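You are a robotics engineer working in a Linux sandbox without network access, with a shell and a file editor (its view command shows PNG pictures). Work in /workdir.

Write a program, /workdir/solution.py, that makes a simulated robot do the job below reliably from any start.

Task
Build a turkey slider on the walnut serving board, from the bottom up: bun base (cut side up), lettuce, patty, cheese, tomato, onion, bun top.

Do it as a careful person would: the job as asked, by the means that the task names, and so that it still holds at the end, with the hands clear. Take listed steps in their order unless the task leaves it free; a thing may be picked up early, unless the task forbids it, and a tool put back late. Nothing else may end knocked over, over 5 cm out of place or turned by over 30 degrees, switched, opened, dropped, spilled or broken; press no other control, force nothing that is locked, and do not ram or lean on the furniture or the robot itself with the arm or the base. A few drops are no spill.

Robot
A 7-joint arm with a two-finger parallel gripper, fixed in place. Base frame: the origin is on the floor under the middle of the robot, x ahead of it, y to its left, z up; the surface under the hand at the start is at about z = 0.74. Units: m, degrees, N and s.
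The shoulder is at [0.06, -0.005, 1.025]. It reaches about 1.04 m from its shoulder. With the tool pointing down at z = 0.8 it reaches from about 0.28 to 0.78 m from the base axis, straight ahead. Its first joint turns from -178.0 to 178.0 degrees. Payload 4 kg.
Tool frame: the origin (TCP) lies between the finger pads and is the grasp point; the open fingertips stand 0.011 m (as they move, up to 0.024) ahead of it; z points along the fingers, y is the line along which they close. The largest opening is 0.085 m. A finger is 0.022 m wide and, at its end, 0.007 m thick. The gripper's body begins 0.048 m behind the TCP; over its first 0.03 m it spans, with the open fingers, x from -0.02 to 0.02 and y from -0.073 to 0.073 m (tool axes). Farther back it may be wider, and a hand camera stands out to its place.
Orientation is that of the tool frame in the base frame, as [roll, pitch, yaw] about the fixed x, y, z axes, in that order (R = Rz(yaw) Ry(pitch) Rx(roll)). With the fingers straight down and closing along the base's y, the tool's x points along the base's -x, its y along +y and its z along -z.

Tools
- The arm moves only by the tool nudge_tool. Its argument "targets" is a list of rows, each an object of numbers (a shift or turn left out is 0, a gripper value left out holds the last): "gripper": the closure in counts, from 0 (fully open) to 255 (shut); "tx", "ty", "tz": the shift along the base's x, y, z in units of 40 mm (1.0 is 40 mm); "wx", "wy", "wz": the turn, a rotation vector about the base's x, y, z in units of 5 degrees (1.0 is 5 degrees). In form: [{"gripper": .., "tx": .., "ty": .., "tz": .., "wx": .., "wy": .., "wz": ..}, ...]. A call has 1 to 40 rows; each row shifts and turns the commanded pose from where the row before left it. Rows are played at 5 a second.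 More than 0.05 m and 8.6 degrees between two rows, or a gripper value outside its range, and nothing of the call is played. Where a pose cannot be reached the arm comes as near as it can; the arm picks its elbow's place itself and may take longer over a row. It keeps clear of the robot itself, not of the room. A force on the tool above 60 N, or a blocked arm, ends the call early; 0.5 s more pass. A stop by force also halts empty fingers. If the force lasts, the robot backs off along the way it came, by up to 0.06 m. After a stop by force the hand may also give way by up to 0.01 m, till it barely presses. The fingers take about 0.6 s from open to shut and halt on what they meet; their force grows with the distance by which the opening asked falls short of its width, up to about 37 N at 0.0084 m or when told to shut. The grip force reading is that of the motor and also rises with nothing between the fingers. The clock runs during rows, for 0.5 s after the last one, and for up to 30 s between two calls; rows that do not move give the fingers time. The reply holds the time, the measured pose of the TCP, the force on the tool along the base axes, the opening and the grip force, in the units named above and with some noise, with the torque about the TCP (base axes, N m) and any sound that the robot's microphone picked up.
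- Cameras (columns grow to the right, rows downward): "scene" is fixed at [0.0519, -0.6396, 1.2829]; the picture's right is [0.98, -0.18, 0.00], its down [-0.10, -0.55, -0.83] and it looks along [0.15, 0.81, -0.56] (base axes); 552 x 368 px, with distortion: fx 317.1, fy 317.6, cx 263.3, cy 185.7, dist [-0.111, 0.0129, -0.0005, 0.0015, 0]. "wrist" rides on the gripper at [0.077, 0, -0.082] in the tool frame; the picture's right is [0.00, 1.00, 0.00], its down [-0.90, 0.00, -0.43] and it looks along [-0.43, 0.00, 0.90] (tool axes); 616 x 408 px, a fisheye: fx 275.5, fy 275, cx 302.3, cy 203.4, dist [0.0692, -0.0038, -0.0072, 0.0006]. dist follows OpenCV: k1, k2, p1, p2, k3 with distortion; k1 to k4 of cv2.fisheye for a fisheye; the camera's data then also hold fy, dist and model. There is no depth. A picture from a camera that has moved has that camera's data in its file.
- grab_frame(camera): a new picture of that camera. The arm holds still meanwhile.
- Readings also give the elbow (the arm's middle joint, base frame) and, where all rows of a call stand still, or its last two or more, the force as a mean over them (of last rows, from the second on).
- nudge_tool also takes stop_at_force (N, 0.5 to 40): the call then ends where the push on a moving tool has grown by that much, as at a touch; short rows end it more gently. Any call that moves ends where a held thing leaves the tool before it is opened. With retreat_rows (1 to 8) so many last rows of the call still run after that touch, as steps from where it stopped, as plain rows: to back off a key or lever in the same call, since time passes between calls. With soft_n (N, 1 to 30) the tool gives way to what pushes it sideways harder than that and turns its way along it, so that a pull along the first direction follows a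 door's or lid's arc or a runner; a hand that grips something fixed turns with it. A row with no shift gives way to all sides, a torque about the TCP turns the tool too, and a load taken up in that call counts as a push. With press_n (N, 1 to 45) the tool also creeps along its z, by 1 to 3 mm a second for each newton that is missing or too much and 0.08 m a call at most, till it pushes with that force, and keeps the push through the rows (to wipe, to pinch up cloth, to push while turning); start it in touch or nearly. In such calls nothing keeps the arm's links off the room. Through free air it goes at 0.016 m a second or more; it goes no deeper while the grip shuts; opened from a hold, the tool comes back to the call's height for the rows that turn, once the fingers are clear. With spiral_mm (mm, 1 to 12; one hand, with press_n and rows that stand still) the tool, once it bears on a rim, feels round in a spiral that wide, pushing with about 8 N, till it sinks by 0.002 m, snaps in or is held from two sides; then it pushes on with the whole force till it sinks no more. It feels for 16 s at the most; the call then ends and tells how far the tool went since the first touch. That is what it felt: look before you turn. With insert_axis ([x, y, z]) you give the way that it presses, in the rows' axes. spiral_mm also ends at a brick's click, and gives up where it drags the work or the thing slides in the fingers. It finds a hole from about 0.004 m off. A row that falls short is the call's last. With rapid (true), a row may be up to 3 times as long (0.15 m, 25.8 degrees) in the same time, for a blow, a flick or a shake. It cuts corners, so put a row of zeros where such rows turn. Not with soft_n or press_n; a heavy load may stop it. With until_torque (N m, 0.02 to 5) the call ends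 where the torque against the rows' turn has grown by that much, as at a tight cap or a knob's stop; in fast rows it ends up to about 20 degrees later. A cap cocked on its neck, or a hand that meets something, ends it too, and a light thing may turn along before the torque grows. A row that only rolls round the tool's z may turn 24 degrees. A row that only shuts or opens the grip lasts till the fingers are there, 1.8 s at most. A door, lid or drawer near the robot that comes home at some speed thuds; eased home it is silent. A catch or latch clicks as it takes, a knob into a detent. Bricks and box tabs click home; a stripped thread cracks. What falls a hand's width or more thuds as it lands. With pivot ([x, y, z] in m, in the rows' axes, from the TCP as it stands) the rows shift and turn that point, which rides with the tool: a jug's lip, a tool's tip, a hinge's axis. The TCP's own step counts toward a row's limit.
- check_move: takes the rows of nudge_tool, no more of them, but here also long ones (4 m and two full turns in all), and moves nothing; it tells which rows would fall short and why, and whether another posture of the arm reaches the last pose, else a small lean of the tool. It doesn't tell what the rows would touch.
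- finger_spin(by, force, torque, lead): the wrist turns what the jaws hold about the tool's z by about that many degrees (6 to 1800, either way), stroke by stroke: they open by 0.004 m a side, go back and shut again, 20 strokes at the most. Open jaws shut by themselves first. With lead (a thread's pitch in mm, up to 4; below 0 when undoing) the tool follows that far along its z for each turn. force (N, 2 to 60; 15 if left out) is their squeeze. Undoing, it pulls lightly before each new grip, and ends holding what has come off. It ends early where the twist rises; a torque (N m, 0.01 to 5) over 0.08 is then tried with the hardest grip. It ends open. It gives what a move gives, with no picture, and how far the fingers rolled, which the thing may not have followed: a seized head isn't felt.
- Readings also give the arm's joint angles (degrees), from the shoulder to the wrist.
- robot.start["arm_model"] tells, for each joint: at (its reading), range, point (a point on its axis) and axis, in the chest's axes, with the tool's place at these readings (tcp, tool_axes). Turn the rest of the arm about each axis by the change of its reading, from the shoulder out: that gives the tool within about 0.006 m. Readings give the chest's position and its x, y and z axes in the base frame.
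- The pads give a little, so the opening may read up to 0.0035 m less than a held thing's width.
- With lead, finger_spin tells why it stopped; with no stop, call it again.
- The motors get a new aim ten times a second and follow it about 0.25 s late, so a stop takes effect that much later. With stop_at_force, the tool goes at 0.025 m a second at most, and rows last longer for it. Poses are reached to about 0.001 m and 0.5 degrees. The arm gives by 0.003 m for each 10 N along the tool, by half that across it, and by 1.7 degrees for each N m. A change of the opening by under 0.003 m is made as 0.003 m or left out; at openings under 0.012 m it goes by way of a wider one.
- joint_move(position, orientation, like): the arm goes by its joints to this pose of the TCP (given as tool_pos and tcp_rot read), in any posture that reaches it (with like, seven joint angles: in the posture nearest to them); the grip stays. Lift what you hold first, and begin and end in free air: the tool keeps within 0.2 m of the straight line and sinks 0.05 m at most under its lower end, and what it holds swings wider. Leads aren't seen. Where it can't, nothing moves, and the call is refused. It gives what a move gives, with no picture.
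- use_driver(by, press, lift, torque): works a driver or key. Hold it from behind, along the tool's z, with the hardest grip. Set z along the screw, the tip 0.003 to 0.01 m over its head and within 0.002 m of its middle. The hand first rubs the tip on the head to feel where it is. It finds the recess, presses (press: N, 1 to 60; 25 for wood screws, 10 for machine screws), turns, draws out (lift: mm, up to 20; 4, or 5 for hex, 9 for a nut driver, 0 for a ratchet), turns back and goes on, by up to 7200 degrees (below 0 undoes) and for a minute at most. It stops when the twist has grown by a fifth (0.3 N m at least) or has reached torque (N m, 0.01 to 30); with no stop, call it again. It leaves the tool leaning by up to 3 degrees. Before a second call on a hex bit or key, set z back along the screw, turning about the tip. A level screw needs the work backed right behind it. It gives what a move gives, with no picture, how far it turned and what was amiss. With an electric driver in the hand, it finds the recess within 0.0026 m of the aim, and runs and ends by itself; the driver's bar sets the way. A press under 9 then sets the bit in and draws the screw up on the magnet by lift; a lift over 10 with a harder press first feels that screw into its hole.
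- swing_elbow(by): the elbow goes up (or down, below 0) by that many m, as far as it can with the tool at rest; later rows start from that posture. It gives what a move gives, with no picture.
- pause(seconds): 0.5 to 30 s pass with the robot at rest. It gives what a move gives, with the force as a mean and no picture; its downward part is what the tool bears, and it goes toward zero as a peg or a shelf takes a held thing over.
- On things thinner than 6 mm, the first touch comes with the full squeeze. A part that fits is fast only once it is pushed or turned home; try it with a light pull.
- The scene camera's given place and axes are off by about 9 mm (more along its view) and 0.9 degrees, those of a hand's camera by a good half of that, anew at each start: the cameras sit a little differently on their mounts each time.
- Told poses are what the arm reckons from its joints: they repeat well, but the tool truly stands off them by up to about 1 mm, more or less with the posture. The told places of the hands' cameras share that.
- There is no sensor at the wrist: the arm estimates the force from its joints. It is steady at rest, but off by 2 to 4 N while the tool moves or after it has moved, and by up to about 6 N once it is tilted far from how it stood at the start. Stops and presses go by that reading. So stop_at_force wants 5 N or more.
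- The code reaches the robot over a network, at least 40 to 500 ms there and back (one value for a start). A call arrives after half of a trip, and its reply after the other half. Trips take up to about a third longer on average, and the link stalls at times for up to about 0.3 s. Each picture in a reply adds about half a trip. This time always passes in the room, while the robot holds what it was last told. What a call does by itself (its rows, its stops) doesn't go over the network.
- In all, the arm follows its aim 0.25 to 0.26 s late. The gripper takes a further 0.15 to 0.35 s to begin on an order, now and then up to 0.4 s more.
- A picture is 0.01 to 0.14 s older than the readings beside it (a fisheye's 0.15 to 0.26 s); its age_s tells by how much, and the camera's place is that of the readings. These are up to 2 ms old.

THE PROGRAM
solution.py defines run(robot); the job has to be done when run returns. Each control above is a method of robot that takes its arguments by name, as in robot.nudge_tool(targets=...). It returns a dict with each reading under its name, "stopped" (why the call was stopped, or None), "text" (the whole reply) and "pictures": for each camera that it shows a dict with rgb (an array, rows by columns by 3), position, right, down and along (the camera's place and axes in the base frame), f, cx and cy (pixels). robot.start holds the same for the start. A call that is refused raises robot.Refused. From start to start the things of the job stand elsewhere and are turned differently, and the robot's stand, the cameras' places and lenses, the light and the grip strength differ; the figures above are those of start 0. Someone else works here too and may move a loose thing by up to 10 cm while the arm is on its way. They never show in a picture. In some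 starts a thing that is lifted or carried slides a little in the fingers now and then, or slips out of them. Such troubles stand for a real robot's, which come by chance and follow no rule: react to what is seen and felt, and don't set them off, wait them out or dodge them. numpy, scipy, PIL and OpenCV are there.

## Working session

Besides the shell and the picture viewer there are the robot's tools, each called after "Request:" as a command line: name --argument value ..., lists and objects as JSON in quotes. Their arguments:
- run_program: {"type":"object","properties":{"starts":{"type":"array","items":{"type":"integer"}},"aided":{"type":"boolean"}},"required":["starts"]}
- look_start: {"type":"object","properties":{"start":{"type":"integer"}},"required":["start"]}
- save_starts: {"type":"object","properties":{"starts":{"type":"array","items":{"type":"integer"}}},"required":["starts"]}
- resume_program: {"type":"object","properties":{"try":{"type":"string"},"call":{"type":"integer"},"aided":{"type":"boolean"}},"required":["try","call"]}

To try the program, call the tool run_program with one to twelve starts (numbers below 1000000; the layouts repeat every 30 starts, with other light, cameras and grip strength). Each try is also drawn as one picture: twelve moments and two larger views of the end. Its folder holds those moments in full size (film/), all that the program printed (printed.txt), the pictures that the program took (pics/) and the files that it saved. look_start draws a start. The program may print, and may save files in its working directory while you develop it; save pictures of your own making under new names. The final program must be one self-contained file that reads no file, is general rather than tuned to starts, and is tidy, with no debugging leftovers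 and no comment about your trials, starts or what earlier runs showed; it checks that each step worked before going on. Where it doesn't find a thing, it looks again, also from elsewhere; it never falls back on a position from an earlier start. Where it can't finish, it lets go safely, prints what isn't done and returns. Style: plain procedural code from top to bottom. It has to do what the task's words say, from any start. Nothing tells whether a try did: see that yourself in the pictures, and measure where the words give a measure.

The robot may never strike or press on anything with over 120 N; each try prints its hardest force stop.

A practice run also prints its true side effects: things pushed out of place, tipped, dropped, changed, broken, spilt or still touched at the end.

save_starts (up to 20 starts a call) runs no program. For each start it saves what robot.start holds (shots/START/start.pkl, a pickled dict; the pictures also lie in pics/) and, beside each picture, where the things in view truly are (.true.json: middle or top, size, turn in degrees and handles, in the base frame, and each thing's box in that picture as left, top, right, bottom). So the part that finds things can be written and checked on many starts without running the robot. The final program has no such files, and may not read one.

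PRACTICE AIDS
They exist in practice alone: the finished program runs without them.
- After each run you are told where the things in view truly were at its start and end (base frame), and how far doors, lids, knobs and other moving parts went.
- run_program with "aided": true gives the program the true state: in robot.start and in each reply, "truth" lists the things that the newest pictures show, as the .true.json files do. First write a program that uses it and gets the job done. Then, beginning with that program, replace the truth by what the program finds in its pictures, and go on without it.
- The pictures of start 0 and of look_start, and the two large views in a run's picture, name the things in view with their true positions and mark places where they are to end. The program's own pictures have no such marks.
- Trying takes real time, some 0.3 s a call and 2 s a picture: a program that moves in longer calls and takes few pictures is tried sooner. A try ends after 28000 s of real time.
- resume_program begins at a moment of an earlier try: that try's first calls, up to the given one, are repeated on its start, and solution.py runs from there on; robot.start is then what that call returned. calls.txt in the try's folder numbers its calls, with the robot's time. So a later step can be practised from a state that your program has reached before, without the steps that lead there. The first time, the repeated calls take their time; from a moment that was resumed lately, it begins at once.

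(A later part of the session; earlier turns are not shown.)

Request:
run_program --starts '[120,121,125,128,132,135,136,138,139,140,144,146]' --aided true

```text
start 120: the program ran to its end; ended at 86 s after 65 calls; force stops 0; side effects: none; picture: runs/013_start120/film.png
truly, at the start (base frame, m): bun base middle [0.744, 0.311, 0.755]; lettuce leaf middle [0.585, 0.346, 0.75], its own corners [[0.564, 0.378, 0.751], [0.556, 0.323, 0.751], [0.605, 0.315, 0.751], [0.616, 0.369, 0.751]], 100% lying open; fried turkey patty middle [0.672, -0.065, 0.752]; cheese slice middle [0.503, -0.232, 0.75], its own corners [[0.476, -0.206, 0.75], [0.477, -0.26, 0.75], [0.531, -0.259, 0.75], [0.53, -0.204, 0.75]], 100% lying open; tomato slice middle [0.375, 0.223, 0.745]; red onion slice middle [0.671, 0.024, 0.744]; bun top middle [0.666, -0.274, 0.757]; walnut serving board middle [0.479, 0.06, 0.748], turned -12.0 degrees; prep board middle [0.559, -0.189, 0.744], turned -97.0 degrees; prep board middle [0.63, 0.296, 0.744], turned -90.0 degrees
truly, at the end (base frame, m): bun base middle [0.744, 0.311, 0.755]; lettuce leaf middle [0.585, 0.346, 0.75], its own corners [[0.564, 0.378, 0.751], [0.556, 0.323, 0.751], [0.605, 0.315, 0.751], [0.616, 0.369, 0.751]], 100% lying open; fried turkey patty middle [0.672, -0.065, 0.752]; cheese slice middle [0.503, -0.232, 0.75], its own corners [[0.476, -0.206, 0.75], [0.477, -0.26, 0.75], [0.531, -0.259, 0.75], [0.53, -0.204, 0.75]], 100% lying open; tomato slice middle [0.375, 0.223, 0.745]; red onion slice middle [0.671, 0.024, 0.744]; bun top middle [0.666, -0.274, 0.757]; walnut serving board middle [0.479, 0.06, 0.748], turned -12.0 degrees; prep board middle [0.559, -0.189, 0.744], turned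 -97.0 degrees

start 121: the program ran to its end; ended at 105 s after 65 calls; force stops 0; side effects: none; picture: runs/013_start121/film.png
truly, at the start (base frame, m): bun base middle [0.687, 0.063, 0.749]; lettuce leaf middle [0.481, 0.397, 0.75], its own corners [[0.45, 0.42, 0.751], [0.461, 0.365, 0.751], [0.51, 0.374, 0.751], [0.501, 0.429, 0.751]], 100% lying open; fried turkey patty middle [0.652, 0.152, 0.747]; cheese slice middle [0.563, -0.236, 0.75], its own corners [[0.527, -0.226, 0.75], [0.553, -0.273, 0.75], [0.6, -0.247, 0.75], [0.574, -0.199, 0.75]], 100% lying open; tomato slice middle [0.453, 0.292, 0.751]; red onion slice middle [0.612, -0.071, 0.753]; bun top middle [0.846, -0.19, 0.752]; walnut serving board middle [0.538, 0.073, 0.748], turned 92.0 degrees; prep board middle [0.54, 0.365, 0.744], turned -70.0 degrees
truly, at the end (base frame, m): bun base middle [0.687, 0.063, 0.749]; lettuce leaf middle [0.481, 0.397, 0.75], its own corners [[0.45, 0.42, 0.751], [0.461, 0.365, 0.751], [0.51, 0.374, 0.751], [0.501, 0.429, 0.751]], 100% lying open; fried turkey patty middle [0.652, 0.152, 0.747]; cheese slice middle [0.563, -0.236, 0.75], its own corners [[0.527, -0.226, 0.75], [0.553, -0.273, 0.75], [0.6, -0.247, 0.75], [0.574, -0.199, 0.75]], 100% lying open; tomato slice middle [0.453, 0.292, 0.751]; red onion slice middle [0.612, -0.071, 0.753]; bun top middle [0.846, -0.19, 0.752]; walnut serving board middle [0.538, 0.073, 0.748], turned 92.0 degrees; prep board middle [0.592, -0.172, 0.744], turned -69.0 degrees

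start 125: the program ran to its end; ended at 80 s after 65 calls; force stops 0; side effects: none; picture: runs/013_start125/film.png
truly, at the start (base frame, m): bun base middle [0.44, 0.209, 0.757]; lettuce leaf middle [0.503, 0.284, 0.75], its own corners [[0.484, 0.317, 0.751], [0.473, 0.263, 0.751], [0.522, 0.251, 0.751], [0.535, 0.305, 0.751]], 100% lying open; fried turkey patty middle [0.517, -0.303, 0.756]; cheese slice middle [0.418, -0.301, 0.75], its own corners [[0.389, -0.277, 0.75], [0.394, -0.33, 0.75], [0.448, -0.326, 0.75], [0.443, -0.271, 0.75]], 100% lying open; tomato slice middle [0.7, 0.067, 0.745]; red onion slice middle [0.588, -0.139, 0.749]; bun top middle [0.689, -0.122, 0.752]; walnut serving board middle [0.52, 0.006, 0.748], turned 19.0 degrees; prep board middle [0.546, 0.231, 0.744], turned -93.0 degrees
truly, at the end (base frame, m): bun base middle [0.44, 0.209, 0.757]; lettuce leaf middle [0.503, 0.284, 0.75], its own corners [[0.484, 0.317, 0.751], [0.473, 0.263, 0.751], [0.522, 0.251, 0.751], [0.535, 0.305, 0.751]], 100% lying open; fried turkey patty middle [0.517, -0.303, 0.756]; cheese slice middle [0.418, -0.301, 0.75], its own corners [[0.389, -0.277, 0.75], [0.394, -0.33, 0.75], [0.448, -0.326, 0.75], [0.443, -0.271, 0.75]], 100% lying open; tomato slice middle [0.7, 0.067, 0.745]; red onion slice middle [0.588, -0.139, 0.749]; bun top middle [0.689, -0.122, 0.752]; walnut serving board middle [0.52, 0.006, 0.748], turned 19.0 degrees; prep board middle [0.47, -0.254, 0.744], turned -93.0 degrees; recipe card middle [0.883, -0.085, 0.873], turned -86.0 degrees; prep board middle [0.546, 0.231, 0.744], turned -93.0 degrees

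start 128: the program ran to its end; ended at 95 s after 65 calls; force stops 0; side effects: none; picture: runs/013_start128/film.png
truly, at the start (base frame, m): bun base middle [0.777, 0.288, 0.754]; lettuce leaf middle [0.616, 0.294, 0.75], its own corners [[0.602, 0.329, 0.751], [0.583, 0.277, 0.751], [0.63, 0.259, 0.751], [0.65, 0.311, 0.751]], 100% lying open; fried turkey patty middle [0.471, -0.231, 0.756]; cheese slice middle [0.477, -0.335, 0.75], its own corners [[0.451, -0.307, 0.75], [0.449, -0.361, 0.75], [0.503, -0.362, 0.75], [0.505, -0.308, 0.75]], 100% lying open; tomato slice middle [0.66, 0.37, 0.749]; red onion slice middle [0.634, -0.251, 0.753]; bun top middle [0.616, -0.369, 0.761]; walnut serving board middle [0.648, -0.012, 0.748], turned -93.0 degrees; prep board middle [0.651, 0.236, 0.744], turned -101.0 degrees
truly, at the end (base frame, m): bun base middle [0.777, 0.288, 0.754]; lettuce leaf middle [0.616, 0.294, 0.75], its own corners [[0.602, 0.329, 0.751], [0.583, 0.277, 0.751], [0.63, 0.259, 0.751], [0.65, 0.311, 0.751]], 100% lying open; fried turkey patty middle [0.471, -0.231, 0.756]; cheese slice middle [0.477, -0.335, 0.75], its own corners [[0.451, -0.307, 0.75], [0.449, -0.361, 0.75], [0.503, -0.362, 0.75], [0.505, -0.308, 0.75]], 100% lying open; tomato slice middle [0.66, 0.37, 0.749]; red onion slice middle [0.634, -0.251, 0.753]; bun top middle [0.616, -0.369, 0.761]; walnut serving board middle [0.648, -0.012, 0.748], turned -93.0 degrees; prep board middle [0.534, -0.293, 0.744], turned -99.0 degrees; recipe card middle [0.856, -0.154, 0.873], turned -91.0 degrees

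start 132: the program ran to its end; ended at 72 s after 65 calls; force stops 0; side effects: none; picture: runs/013_start132/film.png
truly, at the start (base frame, m): bun base middle [0.65, 0.119, 0.758]; lettuce leaf middle [0.597, 0.26, 0.75], its own corners [[0.585, 0.297, 0.751], [0.563, 0.246, 0.751], [0.608, 0.225, 0.751], [0.632, 0.275, 0.751]], 100% lying open; fried turkey patty middle [0.423, -0.196, 0.752]; cheese slice middle [0.52, -0.343, 0.75], its own corners [[0.486, -0.326, 0.75], [0.503, -0.377, 0.75], [0.554, -0.361, 0.75], [0.538, -0.309, 0.75]], 100% lying open; tomato slice middle [0.568, 0.189, 0.753]; red onion slice middle [0.591, -0.215, 0.753]; bun top middle [0.871, -0.323, 0.752]; walnut serving board middle [0.678, -0.056, 0.748], turned -7.0 degrees; prep board middle [0.561, -0.286, 0.744], turned -80.0 degrees
truly, at the end (base frame, m): bun base middle [0.65, 0.119, 0.758]; lettuce leaf middle [0.597, 0.26, 0.75], its own corners [[0.585, 0.297, 0.751], [0.563, 0.246, 0.751], [0.608, 0.225, 0.751], [0.632, 0.275, 0.751]], 100% lying open; fried turkey patty middle [0.423, -0.196, 0.752]; cheese slice middle [0.52, -0.343, 0.75], its own corners [[0.486, -0.326, 0.75], [0.503, -0.377, 0.75], [0.554, -0.361, 0.75], [0.538, -0.309, 0.75]], 100% lying open; tomato slice middle [0.568, 0.189, 0.753]; red onion slice middle [0.591, -0.215, 0.753]; bun top middle [0.871, -0.323, 0.752]; walnut serving board middle [0.678, -0.056, 0.748], turned -7.0 degrees; prep board middle [0.561, -0.286, 0.744], turned -80.0 degrees; recipe card middle [0.915, 0.01, 0.873], turned -87.0 degrees

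start 135: the program ran to its end; ended at 90 s after 65 calls; force stops 0; side effects: none; picture: runs/013_start135/film.png
truly, at the start (base frame, m): bun base middle [0.729, 0.08, 0.749]; lettuce leaf middle [0.614, 0.485, 0.75], its own corners [[0.6, 0.521, 0.751], [0.581, 0.468, 0.751], [0.628, 0.45, 0.751], [0.649, 0.502, 0.751]], 100% lying open; fried turkey patty middle [0.507, -0.063, 0.756]; cheese slice middle [0.522, -0.184, 0.75], its own corners [[0.487, -0.17, 0.75], [0.508, -0.219, 0.75], [0.558, -0.198, 0.75], [0.536, -0.148, 0.75]], 100% lying open; tomato slice middle [0.723, 0.179, 0.745]; red onion slice middle [0.669, 0.31, 0.753]; bun top middle [0.766, -0.093, 0.752]; walnut serving board middle [0.531, 0.166, 0.748], turned -130.0 degrees; prep board middle [0.649, 0.427, 0.744], turned -101.0 degrees
truly, at the end (base frame, m): bun base middle [0.729, 0.08, 0.749]; lettuce leaf middle [0.614, 0.485, 0.75], its own corners [[0.6, 0.521, 0.751], [0.581, 0.468, 0.751], [0.628, 0.45, 0.751], [0.649, 0.502, 0.751]], 100% lying open; fried turkey patty middle [0.507, -0.063, 0.756]; cheese slice middle [0.522, -0.184, 0.75], its own corners [[0.487, -0.17, 0.75], [0.508, -0.219, 0.75], [0.558, -0.198, 0.75], [0.536, -0.148, 0.75]], 100% lying open; tomato slice middle [0.723, 0.179, 0.745]; red onion slice middle [0.669, 0.31, 0.753]; bun top middle [0.766, -0.093, 0.752]; walnut serving board middle [0.531, 0.166, 0.748], turned -130.0 degrees; prep board middle [0.557, -0.122, 0.744], turned -74.0 degrees; recipe card middle [0.89, 0.179, 0.873], turned -86.0 degrees

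start 136: the program ran to its end; ended at 70 s after 65 calls; force stops 0; side effects: none; picture: runs/013_start136/film.png
truly, at the start (base frame, m): bun base middle [0.466, 0.429, 0.749]; lettuce leaf middle [0.615, 0.559, 0.75], its own corners [[0.599, 0.594, 0.751], [0.583, 0.541, 0.751], [0.63, 0.525, 0.751], [0.648, 0.577, 0.751]], 100% lying open; fried turkey patty middle [0.462, 0.303, 0.747]; cheese slice middle [0.521, -0.055, 0.75], its own corners [[0.493, -0.029, 0.75], [0.495, -0.082, 0.75], [0.549, -0.082, 0.75], [0.548, -0.027, 0.75]], 100% lying open; tomato slice middle [0.643, 0.411, 0.753]; red onion slice middle [0.488, 0.022, 0.753]; bun top middle [0.779, 0.029, 0.752]; walnut serving board middle [0.613, 0.236, 0.748], turned 101.0 degrees
truly, at the end (base frame, m): bun base middle [0.466, 0.429, 0.749]; lettuce leaf middle [0.615, 0.559, 0.75], its own corners [[0.599, 0.594, 0.751], [0.583, 0.541, 0.751], [0.63, 0.525, 0.751], [0.648, 0.577, 0.751]], 100% lying open; fried turkey patty middle [0.462, 0.303, 0.747]; cheese slice middle [0.521, -0.055, 0.75], its own corners [[0.493, -0.029, 0.75], [0.495, -0.082, 0.75], [0.549, -0.082, 0.75], [0.548, -0.027, 0.75]], 100% lying open; tomato slice middle [0.643, 0.411, 0.753]; red onion slice middle [0.488, 0.022, 0.753]; bun top middle [0.779, 0.029, 0.752]; walnut serving board middle [0.613, 0.236, 0.748], turned 101.0 degrees; prep board middle [0.576, -0.011, 0.744], turned -97.0 degrees; recipe card middle [0.885, 0.302, 0.873], turned -89.0 degrees

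start 138: the program ran to its end; ended at 72 s after 65 calls; force stops 0; side effects: none; picture: runs/013_start138/film.png
truly, at the start (base frame, m): bun base middle [0.656, 0.37, 0.755]; lettuce leaf middle [0.485, 0.347, 0.75], its own corners [[0.451, 0.364, 0.751], [0.472, 0.313, 0.751], [0.518, 0.331, 0.751], [0.499, 0.383, 0.751]], 100% lying open; fried turkey patty middle [0.538, -0.12, 0.756]; cheese slice middle [0.495, -0.297, 0.75], its own corners [[0.457, -0.295, 0.75], [0.493, -0.335, 0.75], [0.533, -0.299, 0.75], [0.497, -0.258, 0.75]], 100% lying open; tomato slice middle [0.549, 0.174, 0.75]; red onion slice middle [0.74, -0.225, 0.744]; bun top middle [0.717, -0.063, 0.752]; walnut serving board middle [0.546, 0.045, 0.748], turned -168.0 degrees; prep board middle [0.55, 0.327, 0.744], turned -59.0 degrees
truly, at the end (base frame, m): bun base middle [0.656, 0.37, 0.755]; lettuce leaf middle [0.485, 0.347, 0.75], its own corners [[0.451, 0.364, 0.751], [0.472, 0.313, 0.751], [0.518, 0.331, 0.751], [0.499, 0.383, 0.751]], 100% lying open; fried turkey patty middle [0.538, -0.12, 0.756]; cheese slice middle [0.495, -0.297, 0.75], its own corners [[0.457, -0.295, 0.75], [0.493, -0.335, 0.75], [0.533, -0.299, 0.75], [0.497, -0.258, 0.75]], 100% lying open; tomato slice middle [0.549, 0.174, 0.75]; red onion slice middle [0.74, -0.225, 0.744]; bun top middle [0.717, -0.063, 0.752]; walnut serving board middle [0.546, 0.045, 0.748], turned -168.0 degrees; prep board middle [0.508, -0.228, 0.744], turned -56.0 degrees; recipe card middle [0.895, 0.044, 0.873], turned -93.0 degrees; prep board middle [0.55, 0.327, 0.744], turned -59.0 degrees

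start 139: the program ran to its end; ended at 90 s after 65 calls; force stops 0; side effects: none; picture: runs/013_start139/film.png
truly, at the start (base frame, m): bun base middle [0.636, 0.089, 0.754]; lettuce leaf middle [0.505, 0.258, 0.75], its own corners [[0.481, 0.288, 0.751], [0.478, 0.232, 0.751], [0.528, 0.229, 0.751], [0.532, 0.284, 0.751]], 100% lying open; fried turkey patty middle [0.707, -0.024, 0.747]; cheese slice middle [0.573, -0.362, 0.75], its own corners [[0.541, -0.342, 0.75], [0.553, -0.394, 0.75], [0.606, -0.382, 0.75], [0.594, -0.329, 0.75]], 100% lying open; tomato slice middle [0.628, 0.209, 0.753]; red onion slice middle [0.72, -0.244, 0.751]; bun top middle [0.741, -0.128, 0.752]; walnut serving board middle [0.474, -0.057, 0.748], turned -67.0 degrees; prep board middle [0.555, 0.213, 0.744], turned -84.0 degrees; prep board middle [0.618, -0.307, 0.744], turned -85.0 degrees; recipe card middle [0.901, -0.02, 0.873], turned -93.0 degrees
truly, at the end (base frame, m): bun base middle [0.636, 0.089, 0.754]; lettuce leaf middle [0.505, 0.258, 0.75], its own corners [[0.481, 0.288, 0.751], [0.478, 0.232, 0.751], [0.528, 0.229, 0.751], [0.532, 0.284, 0.751]], 100% lying open; fried turkey patty middle [0.707, -0.024, 0.747]; cheese slice middle [0.573, -0.362, 0.75], its own corners [[0.541, -0.342, 0.75], [0.553, -0.394, 0.75], [0.606, -0.382, 0.75], [0.594, -0.329, 0.75]], 100% lying open; tomato slice middle [0.628, 0.209, 0.753]; red onion slice middle [0.72, -0.244, 0.751]; bun top middle [0.741, -0.128, 0.752]; walnut serving board middle [0.474, -0.057, 0.748], turned -67.0 degrees; prep board middle [0.618, -0.307, 0.744], turned -85.0 degrees; recipe card middle [0.901, -0.02, 0.873], turned -93.0 degrees; prep board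 middle [0.555, 0.213, 0.744], turned -84.0 degrees

start 140: the program ran to its end; ended at 76 s after 65 calls; force stops 0; side effects: none; picture: runs/013_start140/film.png
truly, at the start (base frame, m): bun base middle [0.452, 0.292, 0.755]; lettuce leaf middle [0.46, 0.434, 0.75], its own corners [[0.428, 0.455, 0.751], [0.443, 0.401, 0.751], [0.491, 0.414, 0.751], [0.478, 0.468, 0.751]], 100% lying open; fried turkey patty middle [0.685, 0.079, 0.747]; cheese slice middle [0.469, -0.147, 0.75], its own corners [[0.452, -0.114, 0.75], [0.436, -0.165, 0.75], [0.487, -0.181, 0.75], [0.504, -0.129, 0.75]], 100% lying open; tomato slice middle [0.66, 0.323, 0.749]; red onion slice middle [0.459, 0.102, 0.744]; bun top middle [0.623, -0.203, 0.758]; walnut serving board middle [0.57, 0.15, 0.748], turned -90.0 degrees; prep board middle [0.536, -0.123, 0.744], turned -115.0 degrees
truly, at the end (base frame, m): bun base middle [0.452, 0.292, 0.755]; lettuce leaf middle [0.46, 0.434, 0.75], its own corners [[0.428, 0.455, 0.751], [0.443, 0.401, 0.751], [0.491, 0.414, 0.751], [0.478, 0.468, 0.751]], 100% lying open; fried turkey patty middle [0.685, 0.079, 0.747]; cheese slice middle [0.469, -0.147, 0.75], its own corners [[0.452, -0.114, 0.75], [0.436, -0.165, 0.75], [0.487, -0.181, 0.75], [0.504, -0.129, 0.75]], 100% lying open; tomato slice middle [0.66, 0.323, 0.749]; red onion slice middle [0.459, 0.102, 0.744]; bun top middle [0.623, -0.203, 0.758]; walnut serving board middle [0.57, 0.15, 0.748], turned -90.0 degrees; prep board middle [0.536, -0.123, 0.744], turned -115.0 degrees; recipe card middle [0.871, 0.089, 0.873], turned -78.0 degrees

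start 144: the program ran to its end; ended at 72 s after 65 calls; force stops 0; side effects: none; picture: runs/013_start144/film.png
truly, at the start (base frame, m): bun base middle [0.566, 0.424, 0.758]; lettuce leaf middle [0.465, 0.35, 0.75], its own corners [[0.436, 0.375, 0.751], [0.444, 0.32, 0.751], [0.494, 0.326, 0.751], [0.488, 0.381, 0.751]], 100% lying open; fried turkey patty middle [0.594, -0.172, 0.756]; cheese slice middle [0.531, -0.288, 0.75], its own corners [[0.496, -0.274, 0.75], [0.518, -0.323, 0.75], [0.567, -0.302, 0.75], [0.545, -0.252, 0.75]], 100% lying open; tomato slice middle [0.591, 0.323, 0.753]; red onion slice middle [0.755, -0.359, 0.744]; bun top middle [0.682, -0.018, 0.752]; walnut serving board middle [0.516, 0.048, 0.748], turned 60.0 degrees; prep board middle [0.523, 0.315, 0.744], turned -73.0 degrees
truly, at the end (base frame, m): bun base middle [0.566, 0.424, 0.758]; lettuce leaf middle [0.465, 0.35, 0.75], its own corners [[0.436, 0.375, 0.751], [0.444, 0.32, 0.751], [0.494, 0.326, 0.751], [0.488, 0.381, 0.751]], 100% lying open; fried turkey patty middle [0.594, -0.172, 0.756]; cheese slice middle [0.531, -0.288, 0.75], its own corners [[0.496, -0.274, 0.75], [0.518, -0.323, 0.75], [0.567, -0.302, 0.75], [0.545, -0.252, 0.75]], 100% lying open; tomato slice middle [0.591, 0.323, 0.753]; red onion slice middle [0.755, -0.359, 0.744]; bun top middle [0.682, -0.018, 0.752]; walnut serving board middle [0.516, 0.048, 0.748], turned 60.0 degrees; prep board middle [0.566, -0.226, 0.744], turned -74.0 degrees; recipe card middle [0.889, 0.017, 0.873], turned -88.0 degrees; prep board middle [0.523, 0.315, 0.744], turned -73.0 degrees

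start 146: the program ran to its end; ended at 72 s after 65 calls; force stops 0; side effects: none; picture: runs/013_start146/film.png
truly, at the start (base frame, m): bun base middle [0.681, -0.051, 0.749]; lettuce leaf middle [0.598, 0.318, 0.75], its own corners [[0.581, 0.352, 0.751], [0.567, 0.298, 0.751], [0.615, 0.285, 0.751], [0.631, 0.339, 0.751]], 100% lying open; fried turkey patty middle [0.501, -0.158, 0.756]; cheese slice middle [0.522, -0.296, 0.75], its own corners [[0.488, -0.28, 0.75], [0.506, -0.33, 0.75], [0.557, -0.312, 0.75], [0.539, -0.261, 0.75]], 100% lying open; tomato slice middle [0.726, 0.135, 0.752]; red onion slice middle [0.692, 0.029, 0.744]; bun top middle [0.615, -0.292, 0.761]; walnut serving board middle [0.545, 0.026, 0.748], turned 89.0 degrees; prep board middle [0.561, -0.236, 0.744], turned -78.0 degrees
truly, at the end (base frame, m): bun base middle [0.681, -0.051, 0.749]; lettuce leaf middle [0.598, 0.318, 0.75], its own corners [[0.581, 0.352, 0.751], [0.567, 0.298, 0.751], [0.615, 0.285, 0.751], [0.631, 0.339, 0.751]], 100% lying open; fried turkey patty middle [0.501, -0.158, 0.756]; cheese slice middle [0.522, -0.296, 0.75], its own corners [[0.488, -0.28, 0.75], [0.506, -0.33, 0.75], [0.557, -0.312, 0.75], [0.539, -0.261, 0.75]], 100% lying open; tomato slice middle [0.726, 0.135, 0.752]; red onion slice middle [0.692, 0.029, 0.744]; bun top middle [0.615, -0.292, 0.761]; walnut serving board middle [0.545, 0.026, 0.748], turned 89.0 degrees; prep board middle [0.561, -0.236, 0.744], turned -78.0 degrees; recipe card middle [0.893, 0.031, 0.873], turned -85.0 degrees
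```

```bash
cd /workdir; ls; ls dev runs | head -120; cat dev/cam.py dev/lib0.py dev/collect.py dev/sheet.py
```

```text
dev
pics
runs
shots
solution.py
start0
dev:
cam.py
collect.py
lib0.py
m_scene_0.png
m_scene_12.png
m_scene_18.png
m_scene_24.png
m_scene_6.png
m_wrist_0.png
m_wrist_12.png
m_wrist_18.png
m_wrist_24.png
m_wrist_6.png
mont.py
mont2.py
o_0.png
o_15.png
s.png
sheet.py

runs:
002_start1
004_start10
005_start10
006_start10
007_start10
008_start10
008_start4
008_start7
008_start9
009_start10
010_start0
010_start10
010_start2
010_start3
010_start6
010_start9
011_start10
011_start12
011_start25
011_start7
012_start10
012_start12
012_start25
013_start120
013_start121
013_start125
013_start128
013_start132
013_start135
013_start136
013_start138
013_start139
013_start140
013_start144
013_start146
import numpy as np, cv2
def project(pic,P):
    P=np.asarray(P,float); sh=P.shape[:-1]; P=P.reshape(-1,3)-np.asarray(pic['position'])
    X=P@np.asarray(pic['right']);Y=P@np.asarray(pic['down']);Z=P@np.asarray(pic['along'])
    k=pic['dist']
    if pic['model']=='fisheye':
        r=np.hypot(X,Y)+1e-12; t=np.arctan2(r,Z); t2=t*t
        td=t*(1+t2*(k[0]+t2*(k[1]+t2*(k[2]+t2*k[3])))); x=X/r*td; y=Y/r*td
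        bad=t>1.3
    else:
        bad=Z<0.01; Z=np.maximum(Z,0.01); a=X/Z;b=Y/Z;r2=a*a+b*b; g=1+r2*(k[0]+r2*(k[1]+r2*k[4]))
        x=a*g+2*k[2]*a*b+k[3]*(r2+2*a*a); y=b*g+k[2]*(r2+2*b*b)+2*k[3]*a*b; bad|=r2>2.5
    uv=np.stack([x*pic['f']+pic['cx'],y*pic['fy']+pic['cy']],-1); uv[bad]=-1000
    return uv.reshape(sh+(2,))
def ortho(pic,x0,x1,y0,y1,z,res):
    xs=np.arange(x1,x0,-res); ys=np.arange(y1,y0,-res)
    X,Y=np.meshgrid(xs,ys,indexing='ij')
    uv=project(pic,np.stack([X,Y,np.full_like(X,z)],-1)).astype(np.float32)
    return cv2.remap(pic['rgb'],uv[...,0],uv[...,1],cv2.INTER_LINEAR)
import numpy as np, cv2
from scipy.spatial.transform import Rotation as Rot
S={}
def note(r,tag=''):
    if 'tool_pos' in r: S['r']=r
    if r.get('truth'):
        for t in r['truth'] if isinstance(r['truth'],list) else r['truth']['things']: S.setdefault('T',{})[t['name']]=t
    if tag: print(tag,'t',r['clock'],r['tool_pos'],r['tcp_rot'],'F',r['wrist_force'],'w',r['grip_width'],'ff',r['finger_force'],(r['stopped'] or '')[:60])
    return r
def pose():
    r=S['r']; return np.array(r['tool_pos']),Rot.from_euler('xyz',r['tcp_rot'],degrees=True)
def down(yaw=0,tilt=0):
    return Rot.from_euler('z',yaw,degrees=True)*Rot.from_euler('y',-tilt,degrees=True)*Rot.from_matrix(np.diag([-1.,1,-1]))
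def go(robot,p,R=None,g=None,step=0.03,tag='',hold=1,**kw):
    p0,R0=pose()
    d=np.array(p)-p0; w=np.zeros(3) if R is None else (R*R0.inv()).as_rotvec(degrees=True)
    n=int(max(1,np.ceil(np.linalg.norm(d)/step),np.ceil(np.linalg.norm(w)/7)))
    row=dict(zip(['tx','ty','tz','wx','wy','wz'],[float(v) for v in list(d/n/0.04)+list(w/n/5)]))
    if g is not None: row['gripper']=g
    return note(robot.nudge_tool(targets=[row]*n+[{'tx':0}]*hold,**kw),tag)
def grip(robot,g,tag='',n=3,**kw):
    return note(robot.nudge_tool(targets=[{'gripper':g}]*n,**kw),tag)
def snap(robot,cam='wrist'):
    r=robot.grab_frame(camera=cam); note(r); return r['pictures'][cam]
def tip(w): return 0.011+np.sqrt(0.0575**2-(0.037-(0.085-w)/2)**2)-0.044
def show(n):
    t=S['T'][n]; c=np.array(t['centre']); k=np.array(t.get('own_corners',t['corners']))
    print('     ',n,t['centre'],'top',t['top_z'],'open',t.get('lies_open'),'sides',np.round(np.linalg.norm(k-np.roll(k,1,0),axis=1)*1000),'z',k[:,2])
def cnt(w): return int(round(255*(1-w/0.085)))
def out(az=0,tilt=0):
    return Rot.from_euler('z',az,degrees=True)*Rot.from_euler('y',-tilt,degrees=True)*Rot.from_matrix(np.diag([1.,-1,-1]))
def home(robot):
    return note(robot.joint_move(position=[0.45,0,1.0],orientation=[180,0,0],like=[0,15,0,95,0,70,0]),'home')
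import numpy as np, cv2, pickle
from scipy.spatial.transform import Rotation as Rot
S={}
def note(r):
    if 'tool_pos' in r: S['r']=r
    if r.get('truth'):
        for t in r['truth']: S.setdefault('T',{})[t['name']+(str(t['centre'][1]>S.get('mid',0.1)) if 'prep' in t['name'] else '')]=t
    return r
def pose():
    r=S['r']; return np.array(r['tool_pos']),Rot.from_euler('xyz',r['tcp_rot'],degrees=True)
def go(robot,p,R,step=0.04):
    p0,R0=pose()
    d=np.array(p)-p0; w=(R*R0.inv()).as_rotvec(degrees=True)
    n=int(max(1,np.ceil(np.linalg.norm(d)/step),np.ceil(np.linalg.norm(w)/8)))
    row=dict(zip(['tx','ty','tz','wx','wy','wz'],[float(v) for v in list(d/n/0.04)+list(w/n/5)]))
    r=note(robot.nudge_tool(targets=[row]*n+[{'tx':0}]))
    if r['stopped']: S['log'].append((list(p),r['stopped']))
def out(az=0,tilt=0):
    return Rot.from_euler('z',az,degrees=True)*Rot.from_euler('y',-tilt,degrees=True)*Rot.from_matrix(np.diag([1.,-1,-1]))
def run(robot):
    S['log']=[]; note(robot.start); D=[]
    def snap(tag):
        r=note(robot.grab_frame(camera='wrist')); D.append(dict(tag=tag,pic=r['pictures']['wrist'],truth=r['truth'],pos=pose()[0],R=pose()[1].as_matrix(),joints=S['r']['joint angles']))
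    note(robot.joint_move(position=[0.40,-0.22,1.0],orientation=[180,-10,-50],like=[30,15,0,95,0,70,0]))
    for x,y,az in ((0.40,-0.22,-50),(0.42,0.08,10),(0.40,0.36,70),(0.60,0.36,-15),(0.62,0.08,-60),(0.62,-0.22,20)):
        go(robot,[x,y,1.0],out(az,10)); snap('survey')
    S['chk']=robot.check_move(targets=[{'tx':3},{'tx':3},{'tx':3}])
    go(robot,[0.55,0,0.9],out())
    for name in ('bun base','lettuce leaf','tomato slice','walnut serving board','fried turkey patty','red onion slice','cheese slice','bun top'):
        c=np.array(S['T'][name]['centre']); az=np.degrees(np.arctan2(c[1],c[0]-0.06)); rr=np.hypot(c[0]-0.06,c[1])
        tilt=np.degrees(np.arcsin(max(0,rr-0.68)/0.31)); R=out(az,tilt); M=R.as_matrix(); f=np.array([np.cos(np.radians(az)),np.sin(np.radians(az)),0])
        p=c+[0,0,0.0]-M[:,2]*0.09
        if 'corners' in S['T'][name] and 'lies_open' not in S['T'][name]:
            for s in (-1,1):
                go(robot,p-0.06*f+s*0.075*M[:,1]+[0,0,0.01],R); snap(name)
        else: go(robot,p-0.06*f+[0,0,0.01],R); snap(name)
        go(robot,p,R); snap(name)
        go(robot,[min(p[0],0.62),p[1],0.88],R)
    pickle.dump(dict(D=D,T=S['T'],log=S['log'],chk=S['chk']),open('data.pkl','wb'))
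import sys,glob,cv2,numpy as np,os
# usage: sheet.py run out idx... [--crop x0 y0 x1 y1] [--s scale] [--c cols]
a=sys.argv[1:]; run=a[0]; crop=None; s=1; cols=4; idx=[]; i=1
while i<len(a):
    if a[i]=='--crop': crop=list(map(int,a[i+1:i+5])); i+=5
    elif a[i]=='--s': s=float(a[i+1]); i+=2
    elif a[i]=='--c': cols=int(a[i+1]); i+=2
    else: idx.append(a[i]); i+=1
fs=sorted(glob.glob(glob.glob(f'runs/{run}*')[0]+'/pics/*.png'))
sel=[]
for k in idx:
    if ':' in k: p,q=k.split(':'); sel+=fs[int(p):int(q)]
    else: sel.append(fs[int(k)])
ims=[]
for f in sel:
    im=cv2.imread(f); im=np.pad(im,((0,408-im.shape[0]),(0,616-im.shape[1]),(0,0)))
    if crop: im=im[crop[1]:crop[3],crop[0]:crop[2]]
    im=cv2.resize(im,None,fx=s,fy=s,interpolation=cv2.INTER_AREA if s<1 else cv2.INTER_CUBIC)
    cv2.putText(im,f'{fs.index(f)} '+os.path.basename(f)[:-4],(3,14),0,0.5,(0,255,255),1); ims.append(im)
while len(ims)%cols: ims.append(ims[0]*0)
cv2.imwrite('dev/s.png',np.vstack([np.hstack(ims[i:i+cols]) for i in range(0,len(ims),cols)])); print(len(fs))
```

```bash
cd /workdir; python3 - <<'E'
import pickle,numpy as np
d=pickle.load(open('runs/013_start120/data.pkl','rb'))
print(len(d['D']),[x['tag'] for x in d['D']]); print(d['log']); print(d['chk'])
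for k,v in d['T'].items(): print(k,v)
p=d['D'][0]['pic']; print({k:v for k,v in p.items() if k!='rgb'})
E
python3 dev/sheet.py 013_start120 0:12 --c 3 --s 0.9; cat runs/013_start120/calls.txt | tail -5
```

```text
27 ['survey', 'survey', 'survey', 'survey', 'survey', 'survey', 'bun base', 'bun base', 'bun base', 'lettuce leaf', 'lettuce leaf', 'tomato slice', 'tomato slice', 'tomato slice', 'walnut serving board', 'walnut serving board', 'fried turkey patty', 'fried turkey patty', 'fried turkey patty', 'red onion slice', 'red onion slice', 'red onion slice', 'cheese slice', 'cheese slice', 'bun top', 'bun top', 'bun top']
[]
{'stopped': None, 'text': 'would fall short: row 2, 3 (row 2: joint 4 at its end (1 is at the shoulder); short by 0.11 m and 0.0 degrees; no clear posture reaches the last pose from here)', 'would fall short': 'row 2, 3 (row 2: joint 4 at its end (1 is at the shoulder); short by 0.11 m and 0.0 degrees; no clear posture reaches the last pose from here)', 'truth': [{'name': 'bun base', 'centre': [0.744, 0.311, 0.755], 'corners': [[0.773, 0.319, 0.754], [0.733, 0.338, 0.757], [0.717, 0.3, 0.756], [0.756, 0.284, 0.756]], 'top_z': 0.769}, {'name': 'lettuce leaf', 'centre': [0.585, 0.346, 0.75], 'corners': [[0.616, 0.369, 0.751], [0.564, 0.378, 0.751], [0.556, 0.323, 0.751], [0.605, 0.315, 0.751]], 'top_z': 0.751, 'own_corners': [[0.564, 0.378, 0.751], [0.556, 0.323, 0.751], [0.605, 0.315, 0.751], [0.616, 0.369, 0.751]], 'lies_open': 1.0}, {'name': 'fried turkey patty', 'centre': [0.672, -0.065, 0.752], 'corners': [[0.699, -0.059, 0.748], [0.67, -0.037, 0.745], [0.644, -0.066, 0.754], [0.672, -0.093, 0.758]], 'top_z': 0.763}, {'name': 'cheese slice', 'centre': [0.503, -0.232, 0.75], 'corners': [[0.531, -0.259, 0.75], [0.53, -0.204, 0.75], [0.476, -0.206,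 0.75], [0.477, -0.26, 0.75]], 'top_z': 0.75, 'own_corners': [[0.476, -0.206, 0.75], [0.477, -0.26, 0.75], [0.531, -0.259, 0.75], [0.53, -0.204, 0.75]], 'lies_open': 1.0}, {'name': 'tomato slice', 'centre': [0.375, 0.223, 0.745], 'corners': [[0.399, 0.231, 0.744], [0.367, 0.247, 0.745], [0.351, 0.215, 0.744], [0.383, 0.199, 0.745]], 'top_z': 0.749}, {'name': 'red onion slice', 'centre': [0.671, 0.024, 0.744], 'corners': [[0.694, 0.026, 0.744], [0.669, 0.048, 0.744], [0.647, 0.022, 0.744], [0.673, 0.001, 0.744]], 'top_z': 0.748}, {'name': 'bun top', 'centre': [0.666, -0.274, 0.757], 'corners': [[0.688, -0.292, 0.748], [0.683, -0.251, 0.75], [0.641, -0.256, 0.754], [0.646, -0.298, 0.752]], 'top_z': 0.774}, {'name': 'walnut serving board', 'centre': [0.479, 0.06, 0.748], 'size': [0.16, 0.13, 0.016], 'yaw': -12.0, 'tilt': 0, 'foot_top_z': [0.74, 0.756]}, {'name': 'prep board', 'centre': [0.559, -0.189, 0.744], 'size': [0.23, 0.2, 0.009], 'yaw': -97.0, 'tilt': 0, 'foot_top_z': [0.74, 0.749]}, {'name': 'recipe card', 'centre': [0.896, 0.08, 0.873], 'size': [0.42, 0.18, 0.266], 'yaw': -95.0, 'tilt': 0, 'foot_top_z': [0.74, 1.006]}], 'pictures': {}}
bun base {'name': 'bun base', 'centre': [0.744, 0.311, 0.755], 'corners': [[0.773, 0.319, 0.754], [0.733, 0.338, 0.757], [0.717, 0.3, 0.756], [0.756, 0.284, 0.756]], 'top_z': 0.769}
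lettuce leaf {'name': 'lettuce leaf', 'centre': [0.585, 0.346, 0.75], 'corners': [[0.616, 0.369, 0.751], [0.564, 0.378, 0.751], [0.556, 0.323, 0.751], [0.605, 0.315, 0.751]], 'top_z': 0.751, 'own_corners': [[0.564, 0.378, 0.751], [0.556, 0.323, 0.751], [0.605, 0.315, 0.751], [0.616, 0.369, 0.751]], 'lies_open': 1.0}
fried turkey patty {'name': 'fried turkey patty', 'centre': [0.672, -0.065, 0.752], 'corners': [[0.699, -0.059, 0.748], [0.67, -0.037, 0.745], [0.644, -0.066, 0.754], [0.672, -0.093, 0.758]], 'top_z': 0.763}
cheese slice {'name': 'cheese slice', 'centre': [0.503, -0.232, 0.75], 'corners': [[0.531, -0.259, 0.75], [0.53, -0.204, 0.75], [0.476, -0.206, 0.75], [0.477, -0.26, 0.75]], 'top_z': 0.75, 'own_corners': [[0.476, -0.206, 0.75], [0.477, -0.26, 0.75], [0.531, -0.259, 0.75], [0.53, -0.204, 0.75]], 'lies_open': 1.0}
tomato slice {'name': 'tomato slice', 'centre': [0.375, 0.223, 0.745], 'corners': [[0.399, 0.231, 0.744], [0.367, 0.247, 0.745], [0.351, 0.215, 0.744], [0.383, 0.199, 0.745]], 'top_z': 0.749}
red onion slice {'name': 'red onion slice', 'centre': [0.671, 0.024, 0.744], 'corners': [[0.694, 0.026, 0.744], [0.669, 0.048, 0.744], [0.647, 0.022, 0.744], [0.673, 0.001, 0.744]], 'top_z': 0.748}
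bun top {'name': 'bun top', 'centre': [0.666, -0.274, 0.757], 'corners': [[0.688, -0.292, 0.748], [0.683, -0.251, 0.75], [0.641, -0.256, 0.754], [0.646, -0.298, 0.752]], 'top_z': 0.774}
walnut serving board {'name': 'walnut serving board', 'centre': [0.479, 0.06, 0.748], 'size': [0.16, 0.13, 0.016], 'yaw': -12.0, 'tilt': 0, 'foot_top_z': [0.74, 0.756]}
prep boardFalse {'name': 'prep board', 'centre': [0.559, -0.189, 0.744], 'size': [0.23, 0.2, 0.009], 'yaw': -97.0, 'tilt': 0, 'foot_top_z': [0.74, 0.749]}
prep boardTrue {'name': 'prep board', 'centre': [0.63, 0.296, 0.744], 'size': [0.23, 0.2, 0.009], 'yaw': -90.0, 'tilt': 0, 'foot_top_z': [0.74, 0.749]}
recipe card {'name': 'recipe card', 'centre': [0.896, 0.08, 0.873], 'size': [0.42, 0.18, 0.266], 'yaw': -95.0, 'tilt': 0, 'foot_top_z': [0.74, 1.006]}
{'position': array([ 0.4397, -0.2666,  1.094 ]), 'right': array([-0.7631, -0.6463,  0.0047]), 'down': array([-0.6227,  0.7373,  0.2619]), 'along': array([-0.1727,  0.197 , -0.9651]), 'f': 275.5, 'cx': 302.3, 'cy': 203.4, 'fy': 275.0, 'dist': array([ 0.0692, -0.0038, -0.0072,  0.0006]), 'model': 'fisheye', 'age_s': 0.184}
29
61 81.9 s nudge_tool
62 82.1 s grab_frame
63 83.8 s nudge_tool
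64 84.0 s grab_frame
65 85.5 s nudge_tool
```

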